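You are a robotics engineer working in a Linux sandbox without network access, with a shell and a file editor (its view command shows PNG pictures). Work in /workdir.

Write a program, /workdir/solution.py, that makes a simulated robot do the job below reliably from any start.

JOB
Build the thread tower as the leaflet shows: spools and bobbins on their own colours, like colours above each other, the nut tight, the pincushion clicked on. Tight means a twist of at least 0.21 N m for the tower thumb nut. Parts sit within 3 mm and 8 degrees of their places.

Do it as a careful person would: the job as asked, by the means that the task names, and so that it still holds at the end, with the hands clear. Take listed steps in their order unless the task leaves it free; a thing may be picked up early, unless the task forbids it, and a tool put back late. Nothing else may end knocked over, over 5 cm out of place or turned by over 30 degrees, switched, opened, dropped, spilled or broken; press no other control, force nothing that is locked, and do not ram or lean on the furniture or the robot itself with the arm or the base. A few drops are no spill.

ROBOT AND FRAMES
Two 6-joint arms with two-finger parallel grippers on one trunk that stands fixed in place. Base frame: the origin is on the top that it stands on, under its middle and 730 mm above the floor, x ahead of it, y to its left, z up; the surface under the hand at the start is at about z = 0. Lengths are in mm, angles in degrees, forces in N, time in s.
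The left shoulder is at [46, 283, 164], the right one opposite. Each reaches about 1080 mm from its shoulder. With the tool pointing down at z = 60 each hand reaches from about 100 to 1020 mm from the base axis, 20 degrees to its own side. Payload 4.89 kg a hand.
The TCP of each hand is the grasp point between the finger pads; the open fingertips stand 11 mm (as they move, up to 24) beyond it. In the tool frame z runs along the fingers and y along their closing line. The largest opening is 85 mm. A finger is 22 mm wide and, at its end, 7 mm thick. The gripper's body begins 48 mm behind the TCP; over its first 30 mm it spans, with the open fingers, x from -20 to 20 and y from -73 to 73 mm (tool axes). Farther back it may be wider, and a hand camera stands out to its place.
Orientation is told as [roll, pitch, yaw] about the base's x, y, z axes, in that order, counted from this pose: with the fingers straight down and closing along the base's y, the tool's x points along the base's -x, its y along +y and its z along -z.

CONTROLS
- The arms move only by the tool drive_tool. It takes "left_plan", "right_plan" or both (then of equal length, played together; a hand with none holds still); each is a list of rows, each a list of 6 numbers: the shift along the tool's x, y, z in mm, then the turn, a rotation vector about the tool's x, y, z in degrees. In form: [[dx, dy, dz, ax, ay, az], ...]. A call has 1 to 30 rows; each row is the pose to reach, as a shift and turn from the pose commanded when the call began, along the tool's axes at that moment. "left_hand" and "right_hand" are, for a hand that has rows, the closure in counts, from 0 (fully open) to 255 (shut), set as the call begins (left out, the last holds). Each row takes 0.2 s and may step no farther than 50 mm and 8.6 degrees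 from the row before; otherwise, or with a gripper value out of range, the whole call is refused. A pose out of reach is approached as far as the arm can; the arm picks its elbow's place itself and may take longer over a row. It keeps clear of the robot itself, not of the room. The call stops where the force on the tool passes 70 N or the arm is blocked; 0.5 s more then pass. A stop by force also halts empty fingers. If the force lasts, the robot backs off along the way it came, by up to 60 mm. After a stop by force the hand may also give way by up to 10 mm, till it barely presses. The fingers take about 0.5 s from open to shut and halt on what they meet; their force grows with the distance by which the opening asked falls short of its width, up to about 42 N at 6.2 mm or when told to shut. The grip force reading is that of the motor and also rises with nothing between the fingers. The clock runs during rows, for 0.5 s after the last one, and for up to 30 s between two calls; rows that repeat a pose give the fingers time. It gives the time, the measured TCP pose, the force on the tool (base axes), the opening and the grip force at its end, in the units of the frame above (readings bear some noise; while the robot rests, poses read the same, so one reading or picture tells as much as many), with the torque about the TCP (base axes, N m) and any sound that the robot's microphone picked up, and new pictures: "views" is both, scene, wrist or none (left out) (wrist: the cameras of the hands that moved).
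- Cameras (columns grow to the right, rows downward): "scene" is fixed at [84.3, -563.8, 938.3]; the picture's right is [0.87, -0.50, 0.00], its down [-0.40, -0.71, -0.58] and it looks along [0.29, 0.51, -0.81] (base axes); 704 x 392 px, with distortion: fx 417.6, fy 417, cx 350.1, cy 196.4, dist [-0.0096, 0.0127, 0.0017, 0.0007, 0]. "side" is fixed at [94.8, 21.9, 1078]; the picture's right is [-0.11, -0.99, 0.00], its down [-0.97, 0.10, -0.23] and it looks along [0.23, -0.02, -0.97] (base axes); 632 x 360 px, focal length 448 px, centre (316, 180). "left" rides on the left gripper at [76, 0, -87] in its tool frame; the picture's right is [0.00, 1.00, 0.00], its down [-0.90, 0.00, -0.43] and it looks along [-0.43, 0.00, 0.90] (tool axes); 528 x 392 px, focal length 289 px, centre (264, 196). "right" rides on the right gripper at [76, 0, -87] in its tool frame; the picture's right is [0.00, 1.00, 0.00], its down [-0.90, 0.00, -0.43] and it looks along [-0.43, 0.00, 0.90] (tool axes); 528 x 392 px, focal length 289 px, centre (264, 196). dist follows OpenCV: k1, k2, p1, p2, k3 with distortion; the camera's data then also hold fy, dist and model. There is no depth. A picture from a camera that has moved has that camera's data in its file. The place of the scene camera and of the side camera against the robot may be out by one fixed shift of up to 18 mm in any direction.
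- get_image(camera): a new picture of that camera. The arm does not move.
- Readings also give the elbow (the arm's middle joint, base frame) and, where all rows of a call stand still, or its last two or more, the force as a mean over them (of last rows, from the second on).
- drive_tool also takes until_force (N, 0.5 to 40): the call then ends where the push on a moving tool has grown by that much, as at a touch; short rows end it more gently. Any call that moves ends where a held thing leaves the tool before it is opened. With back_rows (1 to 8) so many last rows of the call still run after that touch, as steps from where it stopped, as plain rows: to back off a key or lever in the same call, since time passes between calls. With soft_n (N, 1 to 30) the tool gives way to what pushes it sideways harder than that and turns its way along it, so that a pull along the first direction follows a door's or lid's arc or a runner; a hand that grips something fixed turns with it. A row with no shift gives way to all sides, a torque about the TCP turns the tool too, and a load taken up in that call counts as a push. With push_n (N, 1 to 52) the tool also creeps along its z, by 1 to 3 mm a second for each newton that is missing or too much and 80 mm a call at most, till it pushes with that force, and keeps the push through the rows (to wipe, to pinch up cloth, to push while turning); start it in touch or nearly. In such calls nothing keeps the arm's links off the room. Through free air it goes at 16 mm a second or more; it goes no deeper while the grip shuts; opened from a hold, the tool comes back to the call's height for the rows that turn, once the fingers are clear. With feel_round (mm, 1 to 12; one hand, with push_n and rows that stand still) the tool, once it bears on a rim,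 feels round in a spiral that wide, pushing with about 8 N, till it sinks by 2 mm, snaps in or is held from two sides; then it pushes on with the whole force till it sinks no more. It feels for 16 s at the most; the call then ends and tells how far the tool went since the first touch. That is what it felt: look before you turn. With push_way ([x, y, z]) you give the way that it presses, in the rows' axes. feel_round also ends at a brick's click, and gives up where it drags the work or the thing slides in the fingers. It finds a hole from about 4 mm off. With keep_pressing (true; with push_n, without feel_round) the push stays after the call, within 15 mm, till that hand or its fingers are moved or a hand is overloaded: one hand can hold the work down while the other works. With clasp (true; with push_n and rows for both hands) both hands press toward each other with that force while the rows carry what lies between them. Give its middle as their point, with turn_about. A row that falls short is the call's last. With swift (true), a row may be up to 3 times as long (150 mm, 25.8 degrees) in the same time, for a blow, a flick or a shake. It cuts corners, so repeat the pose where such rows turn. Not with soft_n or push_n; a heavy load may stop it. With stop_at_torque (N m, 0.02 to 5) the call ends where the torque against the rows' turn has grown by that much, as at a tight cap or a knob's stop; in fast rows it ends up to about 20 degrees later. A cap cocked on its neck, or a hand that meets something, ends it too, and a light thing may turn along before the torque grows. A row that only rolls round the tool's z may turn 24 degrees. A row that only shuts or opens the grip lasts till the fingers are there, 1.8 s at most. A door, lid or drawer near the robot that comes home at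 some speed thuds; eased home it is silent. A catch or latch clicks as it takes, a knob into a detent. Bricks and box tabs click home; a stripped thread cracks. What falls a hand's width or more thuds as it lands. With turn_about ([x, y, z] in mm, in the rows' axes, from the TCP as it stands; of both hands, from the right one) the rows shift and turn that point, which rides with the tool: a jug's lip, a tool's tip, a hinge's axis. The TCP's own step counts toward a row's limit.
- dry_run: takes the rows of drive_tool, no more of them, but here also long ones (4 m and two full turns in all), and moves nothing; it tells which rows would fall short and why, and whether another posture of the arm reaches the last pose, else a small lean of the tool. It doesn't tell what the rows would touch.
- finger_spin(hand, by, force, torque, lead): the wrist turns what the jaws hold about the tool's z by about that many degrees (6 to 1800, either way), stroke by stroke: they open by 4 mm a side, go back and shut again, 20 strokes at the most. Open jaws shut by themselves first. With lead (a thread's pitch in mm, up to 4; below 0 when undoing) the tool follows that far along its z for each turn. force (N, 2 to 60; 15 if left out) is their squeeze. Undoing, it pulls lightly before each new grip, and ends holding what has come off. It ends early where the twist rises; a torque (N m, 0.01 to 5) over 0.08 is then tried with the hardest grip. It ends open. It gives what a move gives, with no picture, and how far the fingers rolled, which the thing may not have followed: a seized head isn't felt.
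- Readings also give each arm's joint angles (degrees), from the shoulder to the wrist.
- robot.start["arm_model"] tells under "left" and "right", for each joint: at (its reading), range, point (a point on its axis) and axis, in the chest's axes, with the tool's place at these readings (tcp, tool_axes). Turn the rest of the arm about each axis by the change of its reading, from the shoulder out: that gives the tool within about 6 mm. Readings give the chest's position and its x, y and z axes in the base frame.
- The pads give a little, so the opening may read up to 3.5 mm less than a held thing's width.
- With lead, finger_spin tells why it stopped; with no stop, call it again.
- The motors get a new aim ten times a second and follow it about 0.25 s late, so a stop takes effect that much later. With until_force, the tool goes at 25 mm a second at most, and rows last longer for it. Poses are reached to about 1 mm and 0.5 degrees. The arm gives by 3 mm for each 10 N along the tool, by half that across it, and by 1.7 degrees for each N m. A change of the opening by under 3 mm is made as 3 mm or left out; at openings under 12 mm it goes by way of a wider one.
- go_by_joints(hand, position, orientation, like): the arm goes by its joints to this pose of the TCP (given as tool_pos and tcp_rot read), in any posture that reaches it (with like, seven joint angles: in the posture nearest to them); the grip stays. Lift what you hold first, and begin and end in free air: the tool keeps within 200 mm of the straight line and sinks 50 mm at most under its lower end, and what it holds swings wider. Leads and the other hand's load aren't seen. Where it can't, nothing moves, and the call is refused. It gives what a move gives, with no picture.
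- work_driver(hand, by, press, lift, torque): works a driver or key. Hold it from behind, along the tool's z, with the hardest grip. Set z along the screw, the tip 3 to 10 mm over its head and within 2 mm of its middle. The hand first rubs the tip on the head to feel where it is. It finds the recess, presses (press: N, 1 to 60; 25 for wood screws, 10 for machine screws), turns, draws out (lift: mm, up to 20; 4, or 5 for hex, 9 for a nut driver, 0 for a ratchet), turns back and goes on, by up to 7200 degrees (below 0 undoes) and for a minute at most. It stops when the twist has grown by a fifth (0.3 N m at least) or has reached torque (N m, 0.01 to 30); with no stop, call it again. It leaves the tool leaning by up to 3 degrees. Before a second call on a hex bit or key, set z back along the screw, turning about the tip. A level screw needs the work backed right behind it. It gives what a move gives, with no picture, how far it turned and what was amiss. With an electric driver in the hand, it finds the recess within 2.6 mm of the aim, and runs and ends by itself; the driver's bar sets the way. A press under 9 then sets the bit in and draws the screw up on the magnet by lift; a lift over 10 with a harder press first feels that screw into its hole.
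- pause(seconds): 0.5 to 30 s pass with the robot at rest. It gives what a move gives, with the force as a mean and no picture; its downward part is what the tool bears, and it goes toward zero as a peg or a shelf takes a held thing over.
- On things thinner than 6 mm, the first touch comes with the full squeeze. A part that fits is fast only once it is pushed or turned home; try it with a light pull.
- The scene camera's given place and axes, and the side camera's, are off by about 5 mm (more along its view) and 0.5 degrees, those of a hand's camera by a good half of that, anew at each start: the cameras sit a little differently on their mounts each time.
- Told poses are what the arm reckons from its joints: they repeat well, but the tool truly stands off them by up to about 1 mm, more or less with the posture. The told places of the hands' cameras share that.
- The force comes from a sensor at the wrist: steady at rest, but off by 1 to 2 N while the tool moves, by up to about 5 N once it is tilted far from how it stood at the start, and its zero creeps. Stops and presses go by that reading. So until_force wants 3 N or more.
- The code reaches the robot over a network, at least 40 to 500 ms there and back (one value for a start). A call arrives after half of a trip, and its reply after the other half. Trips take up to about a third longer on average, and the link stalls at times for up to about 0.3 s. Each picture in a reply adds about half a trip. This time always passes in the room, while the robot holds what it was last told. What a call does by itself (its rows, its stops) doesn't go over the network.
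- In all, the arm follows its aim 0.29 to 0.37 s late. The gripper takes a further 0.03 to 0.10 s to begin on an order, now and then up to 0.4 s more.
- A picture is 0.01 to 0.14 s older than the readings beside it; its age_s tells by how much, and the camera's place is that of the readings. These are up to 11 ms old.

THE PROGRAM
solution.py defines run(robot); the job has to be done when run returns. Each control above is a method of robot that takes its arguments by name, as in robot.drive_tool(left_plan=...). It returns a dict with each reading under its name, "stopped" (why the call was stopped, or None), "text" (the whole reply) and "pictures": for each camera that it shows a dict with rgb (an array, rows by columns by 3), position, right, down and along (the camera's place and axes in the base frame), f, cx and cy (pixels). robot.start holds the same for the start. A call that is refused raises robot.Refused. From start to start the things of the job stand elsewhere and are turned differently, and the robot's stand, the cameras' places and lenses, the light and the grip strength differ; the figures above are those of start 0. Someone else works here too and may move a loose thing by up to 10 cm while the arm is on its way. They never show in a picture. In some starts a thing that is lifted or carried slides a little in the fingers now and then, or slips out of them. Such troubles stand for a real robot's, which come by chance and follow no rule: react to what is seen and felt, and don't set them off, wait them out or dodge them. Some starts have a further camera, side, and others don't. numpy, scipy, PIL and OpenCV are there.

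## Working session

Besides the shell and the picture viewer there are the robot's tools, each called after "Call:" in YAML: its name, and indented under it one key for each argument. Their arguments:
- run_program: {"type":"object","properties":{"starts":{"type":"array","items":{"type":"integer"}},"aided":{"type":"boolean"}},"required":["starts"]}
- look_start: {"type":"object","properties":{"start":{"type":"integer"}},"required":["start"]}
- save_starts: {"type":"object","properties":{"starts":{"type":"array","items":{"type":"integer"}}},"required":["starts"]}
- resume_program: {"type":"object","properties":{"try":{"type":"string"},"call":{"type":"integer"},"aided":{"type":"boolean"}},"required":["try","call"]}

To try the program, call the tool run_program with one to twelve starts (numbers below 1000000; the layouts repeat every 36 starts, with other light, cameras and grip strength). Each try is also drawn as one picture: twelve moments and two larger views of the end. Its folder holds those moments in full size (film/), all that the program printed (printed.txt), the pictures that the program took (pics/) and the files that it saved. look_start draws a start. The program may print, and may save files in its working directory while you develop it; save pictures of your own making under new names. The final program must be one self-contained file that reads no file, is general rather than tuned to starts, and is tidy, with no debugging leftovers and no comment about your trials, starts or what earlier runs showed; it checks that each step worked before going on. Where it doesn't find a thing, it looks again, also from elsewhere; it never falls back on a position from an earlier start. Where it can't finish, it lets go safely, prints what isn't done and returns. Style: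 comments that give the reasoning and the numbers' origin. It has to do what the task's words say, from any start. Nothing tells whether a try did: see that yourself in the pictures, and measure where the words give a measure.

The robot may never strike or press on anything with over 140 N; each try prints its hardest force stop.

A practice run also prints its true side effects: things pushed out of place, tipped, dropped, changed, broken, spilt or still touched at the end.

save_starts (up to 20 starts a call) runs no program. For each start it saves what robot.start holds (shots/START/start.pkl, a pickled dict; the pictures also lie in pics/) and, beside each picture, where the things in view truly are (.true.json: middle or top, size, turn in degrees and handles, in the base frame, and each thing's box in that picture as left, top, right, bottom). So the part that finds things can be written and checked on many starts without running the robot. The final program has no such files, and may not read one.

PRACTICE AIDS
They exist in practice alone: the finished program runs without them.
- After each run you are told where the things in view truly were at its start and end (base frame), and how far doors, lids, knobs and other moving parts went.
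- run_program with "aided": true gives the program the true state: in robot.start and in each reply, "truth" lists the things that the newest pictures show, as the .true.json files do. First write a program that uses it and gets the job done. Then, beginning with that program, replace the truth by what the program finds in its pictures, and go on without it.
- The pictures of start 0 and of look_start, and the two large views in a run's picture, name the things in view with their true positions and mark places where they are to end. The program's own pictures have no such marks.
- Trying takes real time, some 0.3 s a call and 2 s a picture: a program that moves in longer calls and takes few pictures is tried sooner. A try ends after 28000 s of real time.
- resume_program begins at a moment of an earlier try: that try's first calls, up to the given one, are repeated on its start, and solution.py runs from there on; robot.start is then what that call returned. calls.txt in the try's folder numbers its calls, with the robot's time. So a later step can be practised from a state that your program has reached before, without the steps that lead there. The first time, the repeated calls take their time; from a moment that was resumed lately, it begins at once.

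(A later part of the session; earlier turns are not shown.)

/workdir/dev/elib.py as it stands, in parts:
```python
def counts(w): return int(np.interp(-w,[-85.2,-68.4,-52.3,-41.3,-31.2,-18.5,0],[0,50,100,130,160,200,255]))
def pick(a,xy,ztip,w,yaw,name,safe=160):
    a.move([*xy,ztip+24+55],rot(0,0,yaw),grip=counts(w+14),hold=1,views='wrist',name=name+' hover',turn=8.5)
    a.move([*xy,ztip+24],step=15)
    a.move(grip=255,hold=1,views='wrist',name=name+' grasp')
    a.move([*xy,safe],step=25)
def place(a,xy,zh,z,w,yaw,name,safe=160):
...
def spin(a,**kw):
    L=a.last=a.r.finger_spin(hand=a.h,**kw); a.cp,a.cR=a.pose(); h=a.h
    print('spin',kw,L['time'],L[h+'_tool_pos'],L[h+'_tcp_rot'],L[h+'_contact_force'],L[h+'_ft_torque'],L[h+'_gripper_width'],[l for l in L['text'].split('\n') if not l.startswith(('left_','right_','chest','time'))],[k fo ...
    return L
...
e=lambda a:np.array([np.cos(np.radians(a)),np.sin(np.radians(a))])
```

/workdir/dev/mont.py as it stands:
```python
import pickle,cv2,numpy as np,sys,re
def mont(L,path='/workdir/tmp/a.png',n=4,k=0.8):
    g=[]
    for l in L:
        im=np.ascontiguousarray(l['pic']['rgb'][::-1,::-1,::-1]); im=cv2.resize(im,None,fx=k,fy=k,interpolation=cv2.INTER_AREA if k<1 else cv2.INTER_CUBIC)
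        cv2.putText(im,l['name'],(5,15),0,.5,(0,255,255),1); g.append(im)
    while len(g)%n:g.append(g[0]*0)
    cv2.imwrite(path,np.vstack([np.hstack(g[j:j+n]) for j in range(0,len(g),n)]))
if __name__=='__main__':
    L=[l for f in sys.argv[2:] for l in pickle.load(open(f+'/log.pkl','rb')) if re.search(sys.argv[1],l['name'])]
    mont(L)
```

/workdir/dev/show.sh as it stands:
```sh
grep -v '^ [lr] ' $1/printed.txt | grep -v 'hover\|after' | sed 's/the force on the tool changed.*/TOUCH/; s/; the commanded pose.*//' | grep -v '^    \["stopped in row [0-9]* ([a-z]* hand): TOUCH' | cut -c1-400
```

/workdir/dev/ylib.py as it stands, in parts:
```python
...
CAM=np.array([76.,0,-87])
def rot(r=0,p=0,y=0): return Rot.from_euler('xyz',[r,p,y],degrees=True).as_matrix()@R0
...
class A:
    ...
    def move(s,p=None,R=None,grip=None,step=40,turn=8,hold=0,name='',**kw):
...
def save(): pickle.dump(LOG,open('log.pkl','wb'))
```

View /workdir/tmp/a.png

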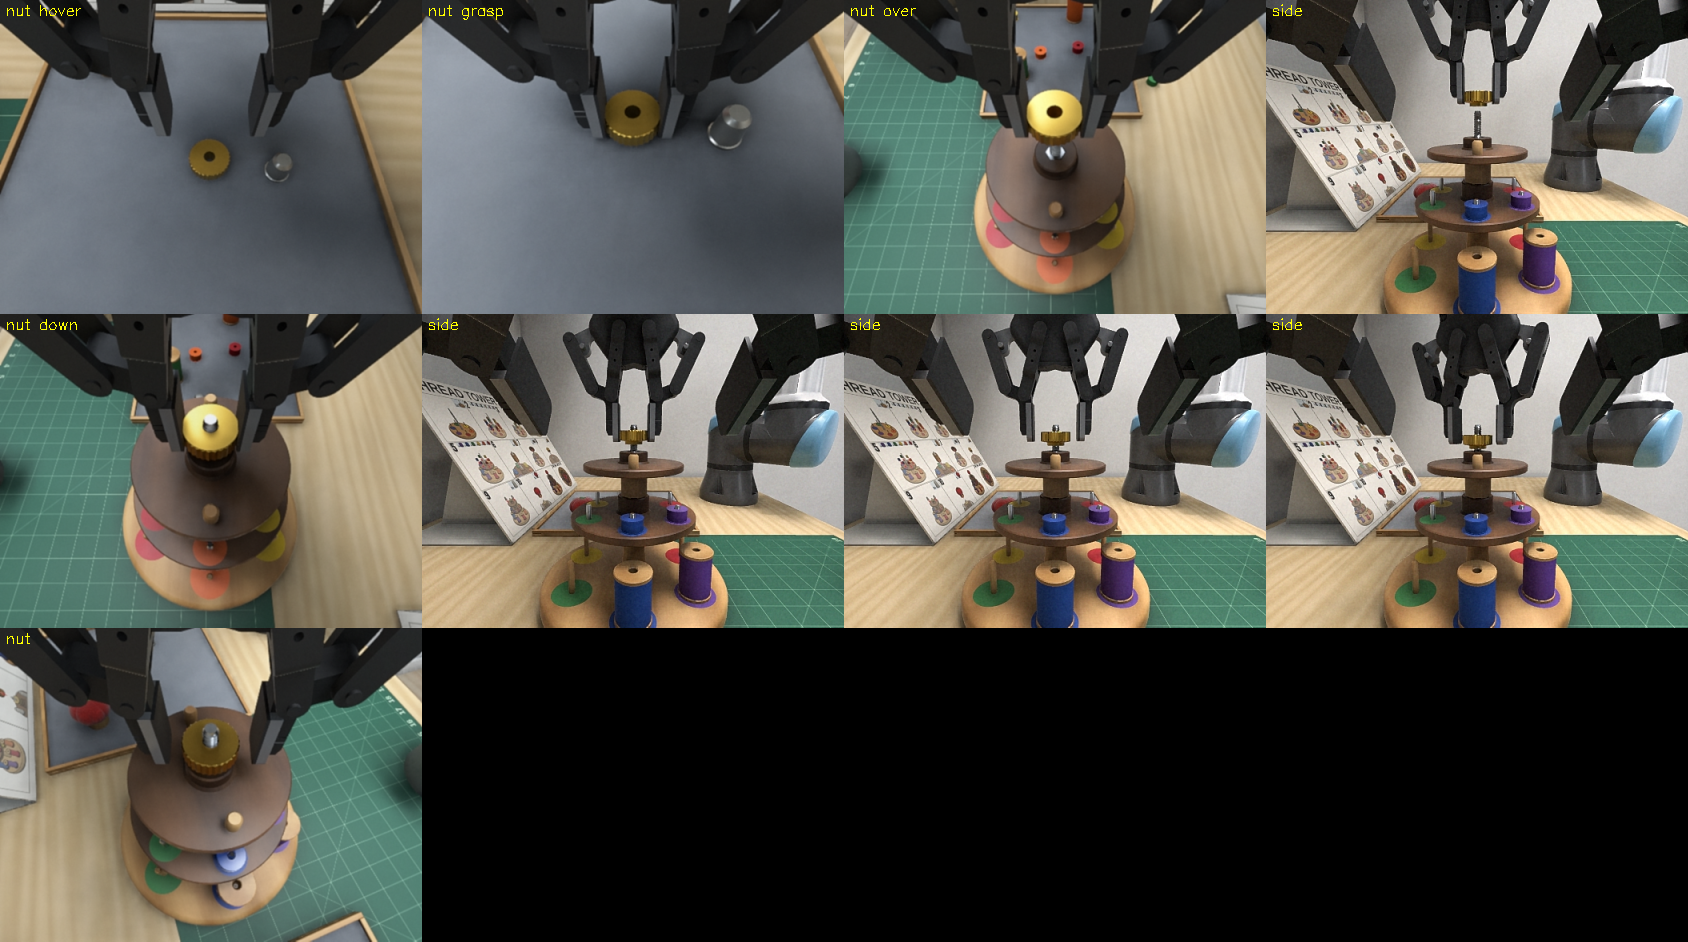

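```bash
cd /workdir; tail -1 runs/007*/calls.txt; cat > dev/e7.py <<'E'
def run(robot):
    l=A(robot,'left'); r=A(robot,'right')
    spin(r,by=1800,lead=1.25)
    l.move(views='wrist',name='side')
    spin(r,by=1800,lead=1.25,torque=0.3)
    l.move(views='wrist',name='side')
    r.move(R=rot(0,0,0),views='wrist',name='nut')
    r.move(grip=255,hold=2,name='grip')
    for i in range(6):
        r.move(R=r.cR@Rot.from_euler('z',2,degrees=True).as_matrix(),hold=3,name='twist',views='wrist' if i in(0,5) else 'none')
    r.move(grip=counts(45),name='open')
    l.move(views='wrist',name='side')
    save(); print(' '*1500)
E
cat dev/ylib.py dev/elib.py dev/e7.py > solution.py
```

```text
115 340.5 s drive_tool
```

Call:
resume_program:
  try: "007_start0"
  call: 115

```text
start 0: the program ran to its end; ended at 462 s after 14 calls; force stops 0; side effects: none; picture: runs/008_start0/film.png
truly, at the start (base frame, mm): thread tower base middle [320.0, -40.0, 93.0], turned -90.0 degrees; wooden spool middle [432.0, 312.0, 30.0], turned 177.0 degrees; matching bobbin middle [361.0, 239.0, 13.0], turned 133.0 degrees; wooden spool middle [358.0, 326.0, 30.0], turned -90.0 degrees; matching bobbin middle [295.0, 226.0, 13.0], turned -179.0 degrees; wooden spool middle [400.0, 186.0, 30.0], turned -31.0 degrees; matching bobbin middle [238.0, 326.0, 13.0], turned -90.0 degrees; wooden spool middle [261.0, 177.0, 30.0], turned -101.0 degrees; matching bobbin middle [486.0, 170.0, 6.0], turned -153.0 degrees; wooden spool middle [422.0, 260.0, 30.0], turned -90.0 degrees; matching bobbin middle [229.0, 221.0, 13.0], turned -171.0 degrees; wooden spool middle [489.0, 251.0, 23.0], turned -58.0 degrees; matching bobbin middle [307.0, 295.0, 13.0], turned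 -56.0 degrees; long column middle [395.0, 132.0, 39.0], turned -3.0 degrees; short column middle [342.0, 132.0, 21.0], turned -90.0 degrees; bobbin tier middle [412.0, -382.0, 20.0], turned -90.0 degrees
truly, at the end (base frame, mm): thread tower base middle [319.0, -40.0, 93.0], turned -91.0 degrees; wooden spool middle [432.0, 312.0, 30.0], turned 177.0 degrees; matching bobbin middle [361.0, 239.0, 13.0], turned 133.0 degrees; wooden spool middle [358.0, 326.0, 30.0], turned -90.0 degrees; matching bobbin middle [295.0, 226.0, 13.0], turned -179.0 degrees; wooden spool middle [400.0, 186.0, 30.0], turned -31.0 degrees; matching bobbin middle [238.0, 326.0, 13.0], turned -90.0 degrees; wooden spool middle [261.0, 177.0, 30.0], turned -101.0 degrees; matching bobbin middle [486.0, 170.0, 6.0], turned -153.0 degrees; wooden spool middle [320.0, 29.0, 45.0], turned 173.0 degrees; matching bobbin middle [321.0, 10.0, 100.0], turned 96.0 degrees; wooden spool middle [260.0, -5.0, 45.0], turned -100.0 degrees; matching bobbin middle [277.0, -15.0, 100.0], turned -87.0 degrees; long column middle [319.0, -40.0, 54.0], turned -45.0 degrees; short column middle [319.0, -40.0, 126.0], turned -137.0 degrees; bobbin tier middle [319.0, -40.0, 99.0], turned -91.0 degrees
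.6] err [ 0.  -0.2 -0.1] [-0.1  0.   0.6] F [0.4, 0.4, 0.1] T [-0.22, 0.02, 0.4] w 29.5 41.8 t 449.9 
twist r [318.9 -39.6 184.6] err [-0.1 -0.2 -0.1] [-0.1   0.01  0.5 ] F [-0.1, -0.2, -0.3] T [-0.04, -0.01, 0.38] w 29.5 42.0 t 451.8 
twist r [318.9 -39.6 184.6] err [-0.1 -0.2 -0.2] [-0.09  0.11  0.5 ] F [-0.1, -0.2, 0.6] T [0.12, -0.07, 0.38] w 30.0 42.1 t 453.5 
twist r [318.9 -39.6 184.6] err [-0.1 -0.2 -0.2] [-0.09  0.11  0.4 ] F [-0.8, -0.5, 1.1] T [0.05, 0.0, 0.3] w 30.0 41.8 t 455.3 
twist r [318.9 -39.6 184.6] err [-0.2 -0.2 -0.2] [0.02 0.1  0.3 ] F [-0.6, -0.6, 1.2] T [-0.06, 0.08, 0.23] w 30.0 41.3 t 457.0 
twist r [318.9 -39.6 184.6] err [-0.2 -0.2 -0.2] [0.02 0.1  0.3 ] F [0.1, 0.3, -0.4] T [-0.15, 0.01, 0.25] w 30.0 41.4 t 458.8 
open r [318.9 -39.6 184.6] err [-0.2 -0.2 -0.3] [ 0.02  0.1  -0.3 ] F [0.1, -0.2, -0.6] T [0.04, 0.02, -0.01] w 46.1 0.1 t 460.3 
side l [319.7  90.6 190. ] err [0. 0. 0.] [0. 0. 0.] F [-0.7, 2.4, 0.5] T [-0.16, -0.12, 0.14] w 85.2 0.0 t 461.4
```

```bash
cd /workdir; R=runs/$(ls runs | tail -1); sh dev/show.sh $R; python3 dev/mont.py '.' $R
```

```text
spin {'by': 1800, 'lead': 1.25} 428.8 [318.9, -39.7, 184.6] [0.4, 0.0, 61.5] [-0.2, -0.2, 0.0] [0.05, -0.02, -0.01] 43.7 ['fingers rolled: 907.0', 'strokes: 9', 'stopped: it turns too hard, or the strokes slip, at about 0.77 N m'] ['stopped', 'text', 'fingers rolled', 'strokes', 'pictures']
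side l [319.7  90.6 190. ] err [0. 0. 0.] [0. 0. 0.] F [-0.8, 2.2, 0.4] T [-0.16, -0.14, 0.15] w 85.2 0.0 t 430.0 
spin {'by': 1800, 'lead': 1.25, 'torque': 0.3} 442.4 [318.9, -39.6, 184.6] [0.1, 0.0, 61.7] [-0.2, -0.1, 0.4] [0.01, -0.02, -0.01] 44.4 ['fingers rolled: 0.0', 'strokes: 2', 'stopped: the twist at the wrist rose to the torque asked for'] ['stopped', 'text', 'fingers rolled', 'strokes', 'pictures']
side l [319.7  90.6 190. ] err [0. 0. 0.] [0. 0. 0.] F [-0.9, 2.3, 0.5] T [-0.15, -0.14, 0.16] w 85.2 0.1 t 443.5 
nut r [318.9 -39.6 184.6] err [ 0.   0.  -0.2] [0. 0. 0.] F [-0.3, 0.0, -0.1] T [0.03, -0.03, 0.0] w 44.4 0.1 t 446.2 
grip r [318.9 -39.6 184.6] err [ 0.  -0.2 -0.1] [-0.1 -0.   0.1] F [0.8, 1.5, -0.4] T [-0.26, -0.01, 0.12] w 29.5 41.8 t 448.2 
twist r [318.9 -39.6 184.6] err [ 0.  -0.2 -0.1] [-0.1  0.   0.6] F [0.4, 0.4, 0.1] T [-0.22, 0.02, 0.4] w 29.5 41.8 t 449.9 
twist r [318.9 -39.6 184.6] err [-0.1 -0.2 -0.1] [-0.1   0.01  0.5 ] F [-0.1, -0.2, -0.3] T [-0.04, -0.01, 0.38] w 29.5 42.0 t 451.8 
twist r [318.9 -39.6 184.6] err [-0.1 -0.2 -0.2] [-0.09  0.11  0.5 ] F [-0.1, -0.2, 0.6] T [0.12, -0.07, 0.38] w 30.0 42.1 t 453.5 
twist r [318.9 -39.6 184.6] err [-0.1 -0.2 -0.2] [-0.09  0.11  0.4 ] F [-0.8, -0.5, 1.1] T [0.05, 0.0, 0.3] w 30.0 41.8 t 455.3 
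twist r [318.9 -39.6 184.6] err [-0.2 -0.2 -0.2] [0.02 0.1  0.3 ] F [-0.6, -0.6, 1.2] T [-0.06, 0.08, 0.23] w 30.0 41.3 t 457.0 
twist r [318.9 -39.6 184.6] err [-0.2 -0.2 -0.2] [0.02 0.1  0.3 ] F [0.1, 0.3, -0.4] T [-0.15, 0.01, 0.25] w 30.0 41.4 t 458.8 
open r [318.9 -39.6 184.6] err [-0.2 -0.2 -0.3] [ 0.02  0.1  -0.3 ] F [0.1, -0.2, -0.6] T [0.04, 0.02, -0.01] w 46.1 0.1 t 460.3 
side l [319.7  90.6 190. ] err [0. 0. 0.] [0. 0. 0.] F [-0.7, 2.4, 0.5] T [-0.16, -0.12, 0.14] w 85.2 0.0 t 461.4 
                                                                                                                                                                                                                                                                                                                                                                                                                
```

```bash
cd /workdir; cat > dev/e8.py <<'E'
def extra(L): print('     TEXT',[l for l in L['text'].split('\n') if not l.startswith(('left_','right_','chest','time'))],[k for k in L if not k.startswith(('left_','right_','chest','time'))])
def run(robot):
    l=A(robot,'left'); r=A(robot,'right')
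    for i in range(3):
        if spin(r,by=1800,lead=1.25,torque=0.32)['stopped']: break
    r.move(r.cp+[0,0,60],views='wrist',name='nut')
    r.move([320,-300,240],rot())
    pick(r,[310.8,-384.2],10,18,0,'thimble',240); place(r,BR+39*e(-90)+[-.5,-.5],148+3+18,148+3,18,90,'thimble',240)
    l.move(views='wrist',name='side')
    r.move([380,-240,240],rot())
    pick(r,[419.4,-238],17,51,0,'cushion',250)
    r.move([*(BR-.5),250],rot(0,0,90))
    r.move([*(BR-.5),186+10+24+6],hold=1,views='wrist',name='cushion over')
    l.move(views='wrist',name='side')
    extra(r.move([*(BR-.5),173+10+24-8],step=3,until_force=4,name='cushion down'))
    l.move(views='wrist',name='side')
    for f in (8,14,20,28,36):
        extra(r.move(hold=4,push_n=f,name='push%d'%f))
    l.move(views='wrist',name='side')
    r.move(views='wrist',name='pushed')
    extra(r.move(r.cp+[0,0,6],step=1,until_force=3,name='pull'))
    r.move(grip=0,name='open')
    r.move(r.cp+[0,0,60],views='wrist',name='end')
    l.move(views='wrist',name='side')
    save(); print(' '*1500)
E
cat dev/ylib.py dev/elib.py dev/e8.py > solution.py
```

```text
(no output)
```

Call:
resume_program:
  try: "007_start0"
  call: 115

```text
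start 0: the program ran to its end; ended at 475 s after 34 calls; force stops 0; side effects: none; picture: runs/009_start0/film.png
truly, at the start (base frame, mm): thread tower base middle [320.0, -40.0, 93.0], turned -90.0 degrees; wooden spool middle [432.0, 312.0, 30.0], turned 177.0 degrees; matching bobbin middle [361.0, 239.0, 13.0], turned 133.0 degrees; wooden spool middle [358.0, 326.0, 30.0], turned -90.0 degrees; matching bobbin middle [295.0, 226.0, 13.0], turned -179.0 degrees; wooden spool middle [400.0, 186.0, 30.0], turned -31.0 degrees; matching bobbin middle [238.0, 326.0, 13.0], turned -90.0 degrees; wooden spool middle [261.0, 177.0, 30.0], turned -101.0 degrees; matching bobbin middle [486.0, 170.0, 6.0], turned -153.0 degrees; wooden spool middle [422.0, 260.0, 30.0], turned -90.0 degrees; matching bobbin middle [229.0, 221.0, 13.0], turned -171.0 degrees; wooden spool middle [489.0, 251.0, 23.0], turned -58.0 degrees; matching bobbin middle [307.0, 295.0, 13.0], turned -56.0 degrees; long column middle [395.0, 132.0, 39.0], turned -3.0 degrees; short column middle [342.0, 132.0, 21.0], turned -90.0 degrees; bobbin tier middle [412.0, -382.0, 20.0], turned -90.0 degrees
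truly, at the end (base frame, mm): thread tower base middle [319.0, -40.0, 93.0], turned -90.0 degrees; wooden spool middle [432.0, 312.0, 30.0], turned 177.0 degrees; matching bobbin middle [361.0, 239.0, 13.0], turned 133.0 degrees; wooden spool middle [358.0, 326.0, 30.0], turned -90.0 degrees; matching bobbin middle [295.0, 226.0, 13.0], turned -179.0 degrees; wooden spool middle [400.0, 186.0, 30.0], turned -31.0 degrees; matching bobbin middle [238.0, 326.0, 13.0], turned -90.0 degrees; wooden spool middle [261.0, 177.0, 30.0], turned -101.0 degrees; matching bobbin middle [486.0, 170.0, 6.0], turned -153.0 degrees; wooden spool middle [320.0, 30.0, 45.0], turned 173.0 degrees; matching bobbin middle [321.0, 10.0, 100.0], turned 96.0 degrees; wooden spool middle [260.0, -5.0, 45.0], turned -100.0 degrees; matching bobbin middle [277.0, -14.0, 100.0], turned -87.0 degrees; long column middle [319.0, -40.0, 54.0], turned -45.0 degrees; short column middle [319.0, -40.0, 126.0], turned -136.0 degrees; bobbin tier middle [320.0, -40.0, 99.0], turned -91.0 degrees
ged by as much as was asked; the commanded pose now lies on the row's line, as far along as the tool got
    ["stopped in row 1 (right hand): the force on the tool changed by as much as was asked; the commanded pose now lies on the row's line, as far along as the tool got"]
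     TEXT ["right joints allow a turn about the tool's z of: [220.0, -120.0]", "stopped in row 1 (right hand): the force on the tool changed by as much as was asked; the commanded pose now lies on the row's line, as far along as the tool got"] ['stopped', 'text', "right joints allow a turn about the tool's z of", 'stopped in row 1 (right hand)', 'pictures']
open r [319.  -40.2 211. ] err [ 0.   1.  -0.1] [-0.4  0.2  0. ] F [0.0, -0.2, 0.3] T [0.04, 0.02, 0.0] w 85.2 0.1 t 471.7 
end r [319.  -40.2 271. ] err [0.  1.1 0.5] [-0.4  0.2  0. ] F [-0.2, -0.2, -0.2] T [0.04, -0.02, -0.01] w 85.2 0.0 t 473.0 
side l [319.7  90.6 190. ] err [0. 0. 0.] [0. 0. 0.] F [-0.5, 2.2, 0.6] T [-0.14, -0.11, 0.13] w 85.2 0.0 t 474.3
```

```bash
cd /workdir; R=runs/$(ls runs | tail -1); sh dev/show.sh $R | grep -v '^side'; python3 dev/mont.py 'side| over|grasp|pushed|end|nut' $R
```

```text
spin {'by': 1800, 'lead': 1.25, 'torque': 0.32} 412.8 [318.8, -39.7, 184.8] [-0.1, 0.5, -47.0] [-0.2, 0.0, -0.3] [-0.01, -0.02, -0.01] 44.4 ['fingers rolled: 842.0', 'strokes: 7', 'stopped: the twist at the wrist rose to the torque asked for'] ['stopped', 'text', 'fingers rolled', 'strokes', 'pictures']
nut r [318.8 -39.7 244.8] err [ 0.2  0.1 -0.1] [0. 0. 0.] F [-0.1, -0.2, -0.7] T [0.03, 0.01, 0.0] w 44.4 0.1 t 414.1 
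thimble grasp r [ 310.8 -384.2   34. ] err [-0.9  0.   0.2] [ 0.1 -0.2 -0.2] F [0.0, -0.3, 0.3] T [0.06, 0.0, -0.01] w 17.3 41.8 t 422.0 
thimble over r [318.9 -77.8 193. ] err [0.  0.3 0.1] [-0.  -0.2 -0.1] F [0.0, 0.0, 0.1] T [0.0, 0.03, -0.01] w 17.3 41.8 t 429.5 
thimble down r [318.9 -77.8 171. ] err [0.1 0.4 2.7] [-0.  -0.2 -0.1] F [-0.1, -0.4, 0.5] T [0.04, -0.02, 0.0] w 17.3 41.4 t 431.7 stopped in row 5 (right hand): TOUCH
cushion grasp r [ 419.4 -238.    41. ] err [-0.8 -0.4  0. ] [ 0.   0.4 -0.2] F [-1.1, 0.3, 3.5] T [0.0, 0.02, 0.01] w 50.4 41.4 t 445.4 
cushion over r [318.9 -38.8 226. ] err [ 0.5 -0.3  0.4] [ 0.1  0.5 -0.2] F [0.0, -0.2, 0.4] T [0.04, 0.01, 0.0] w 50.4 41.0 t 452.9 
cushion down r [318.9 -38.8 199. ] err [ 0.4 -0.8 19.7] [ 0.   0.5 -0.2] F [0.5, -0.8, 0.0] T [-0.07, 0.07, 0.0] w 50.4 41.2 t 455.9 stopped in row 5 (right hand): TOUCH
     TEXT ["right joints allow a turn about the tool's z of: [220.0, -120.0]", "stopped in row 5 (right hand): TOUCH
push8 r [319.3 -39.6 218.7] err [ 0.  -0.1 -3.8] [-0.2  0.1 -0. ] F [-1.8, -3.3, 0.3] T [-0.11, 0.04, 0.0] w 50.4 41.3 t 459.2 
    []
     TEXT ["right joints allow a turn about the tool's z of: [220.0, -120.0]"] ['stopped', 'text', "right joints allow a turn about the tool's z of", 'pictures']
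push14 r [319.3 -39.7 214.9] err [-0.1  0.  -2.8] [ 0.1 -0.4  0. ] F [-0.8, -4.8, 13.4] T [-0.07, -0.01, 0.0] w 50.4 42.2 t 461.1 
    []
     TEXT ["right joints allow a turn about the tool's z of: [220.0, -120.0]"] ['stopped', 'text', "right joints allow a turn about the tool's z of", 'pictures']
push20 r [319.2 -39.7 212.1] err [-0.3 -0.7 -1. ] [ 0.1 -0.1  0. ] F [-4.8, -10.6, 18.7] T [-0.09, -0.08, 0.0] w 50.4 42.0 t 463.1 
    ['heard: snap']
     TEXT ["right joints allow a turn about the tool's z of: [220.0, -120.0]", 'heard: snap'] ['stopped', 'text', "right joints allow a turn about the tool's z of", 'heard', 'pictures']
push28 r [318.9 -40.4 211.1] err [ 0.   0.1 -0.1] [ 0.1 -0.   0.1] F [-4.2, -9.7, 28.0] T [-0.19, 0.08, 0.02] w 50.4 41.7 t 465.0 
    []
     TEXT ["right joints allow a turn about the tool's z of: [220.0, -120.0]"] ['stopped', 'text', "right joints allow a turn about the tool's z of", 'pictures']
push36 r [318.9 -40.3 211. ] err [0.1 0.  0. ] [ 0.1 -0.  -0. ] F [-5.5, -11.5, 34.7] T [-0.13, 0.09, 0.0] w 50.4 41.6 t 466.9 
    []
     TEXT ["right joints allow a turn about the tool's z of: [220.0, -120.0]"] ['stopped', 'text', "right joints allow a turn about the tool's z of", 'pictures']
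pushed r [319.  -40.3 211. ] err [0.  0.1 0. ] [ 0.1 -0.   0. ] F [-7.1, -12.9, 37.1] T [0.15, -0.01, 0.03] w 50.4 41.6 t 469.3 
pull r [319.  -40.3 217. ] err [ 0.   0.1 -6. ] [ 0.1 -0.   0. ] F [-0.7, -0.6, 1.1] T [-0.02, -0.03, 0.0] w 50.4 41.6 t 470.4 stopped in row 1 (right hand): TOUCH
     TEXT ["right joints allow a turn about the tool's z of: [220.0, -120.0]", "stopped in row 1 (right hand): TOUCH
open r [319.  -40.2 211. ] err [ 0.   1.  -0.1] [-0.4  0.2  0. ] F [0.0, -0.2, 0.3] T [0.04, 0.02, 0.0] w 85.2 0.1 t 471.7 
end r [319.  -40.2 271. ] err [0.  1.1 0.5] [-0.4  0.2  0. ] F [-0.2, -0.2, -0.2] T [0.04, -0.02, -0.01] w 85.2 0.0 t 473.0 
                                                                                                                                                                                                                                                                                                                                                                                                                
```

View /workdir/tmp/a.png

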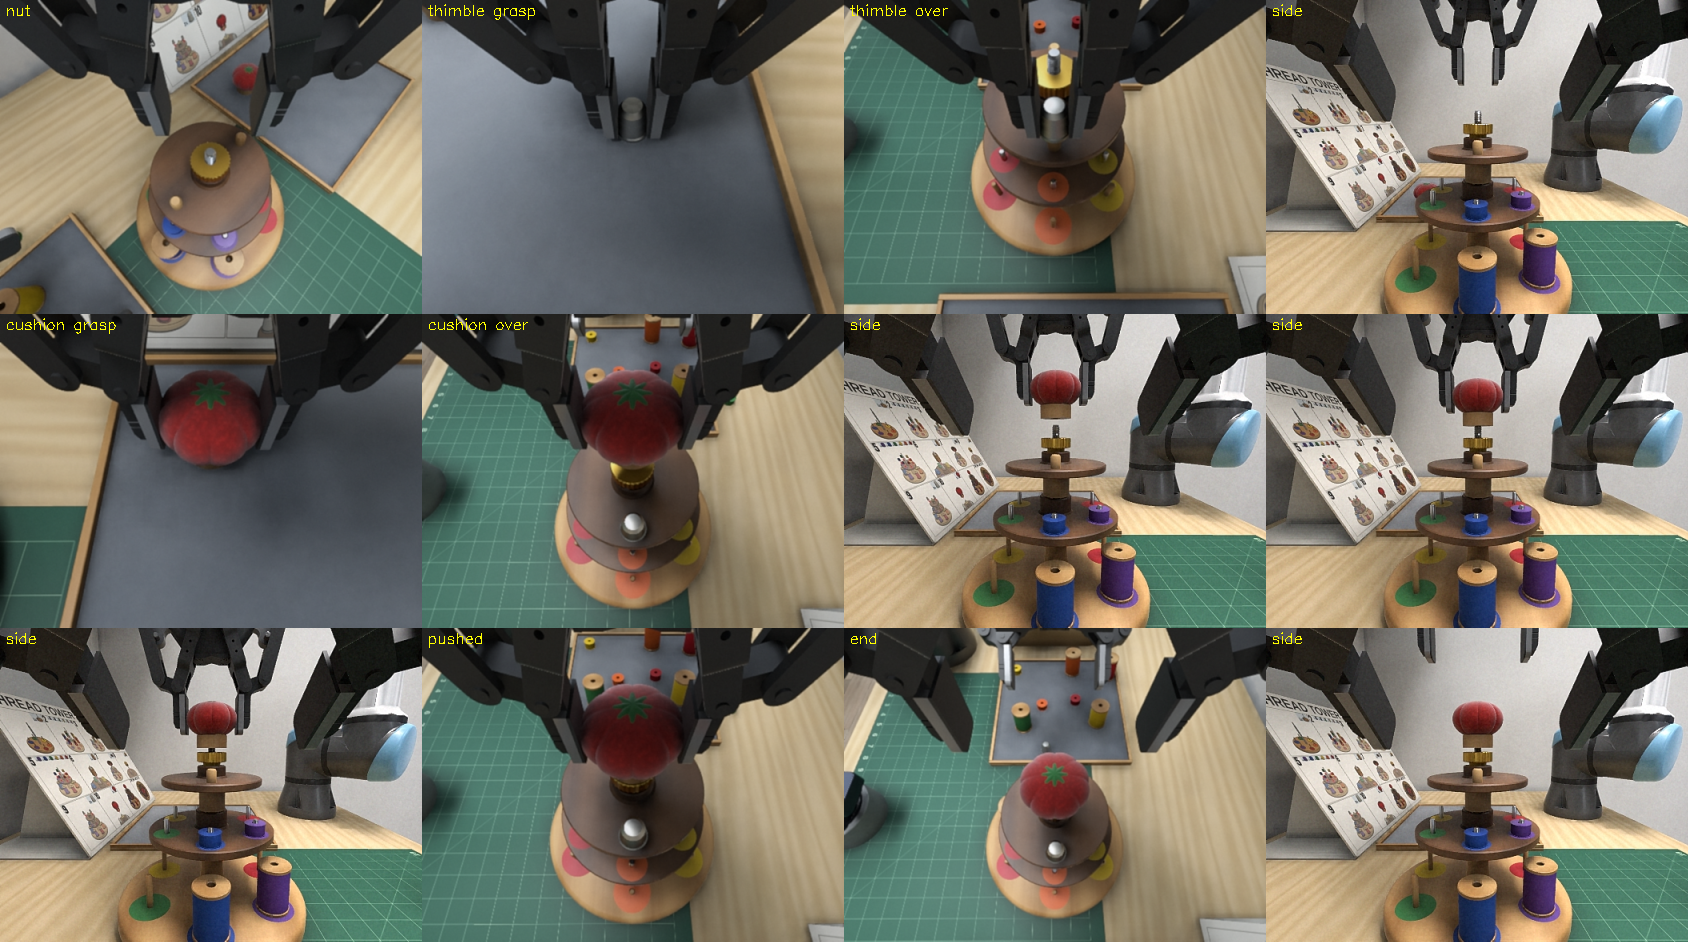

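```bash
cd /workdir; cat > dev/e9.py <<'E'
def look(a,T,yaw,lean,dist,name):
    R=rot(0,lean,yaw); c=np.array(T,float)-dist*(R@np.array([-np.sin(np.radians(20)),0,np.cos(np.radians(20))]))
    a.move(c-R@CAM,R,turn=8.5,step=48,hold=1,views='wrist',name=name)
def run(robot):
    l=A(robot,'left'); r=A(robot,'right')
    r.move([420,-400,280])
    B=None
    for a,s in((l,1),(r,-1)):
        look(a,[300,0,0],-45*s,0,400,'find')
        if B is None: B=[t['centre'] for t in a.last['truth'] if 'base' in t['name']][0]
        look(a,[B[0],B[1],40],-115*s,0,330,'base')
        look(a,[B[0],B[1],40],-35*s,-20,340,'base')
        look(a,[B[0],B[1],40],45*s,15,330,'base')
        y=B[1]+270*s
        look(a,[360,y,0],60*s,0,360,'tray')
        look(a,[300,y,0],0,0,330,'tray')
        look(a,[440,y,0],0,0,330,'tray')
        look(a,[360,y,0],-70*s,0,360,'tray')
        a.move([400,400*s,280],rot(0,-15,-100*s),views='wrist',name='park',hold=1)
    save(); print(' '*1500)
E
cat dev/ylib.py dev/e9.py > solution.py
```

```text
(no output)
```

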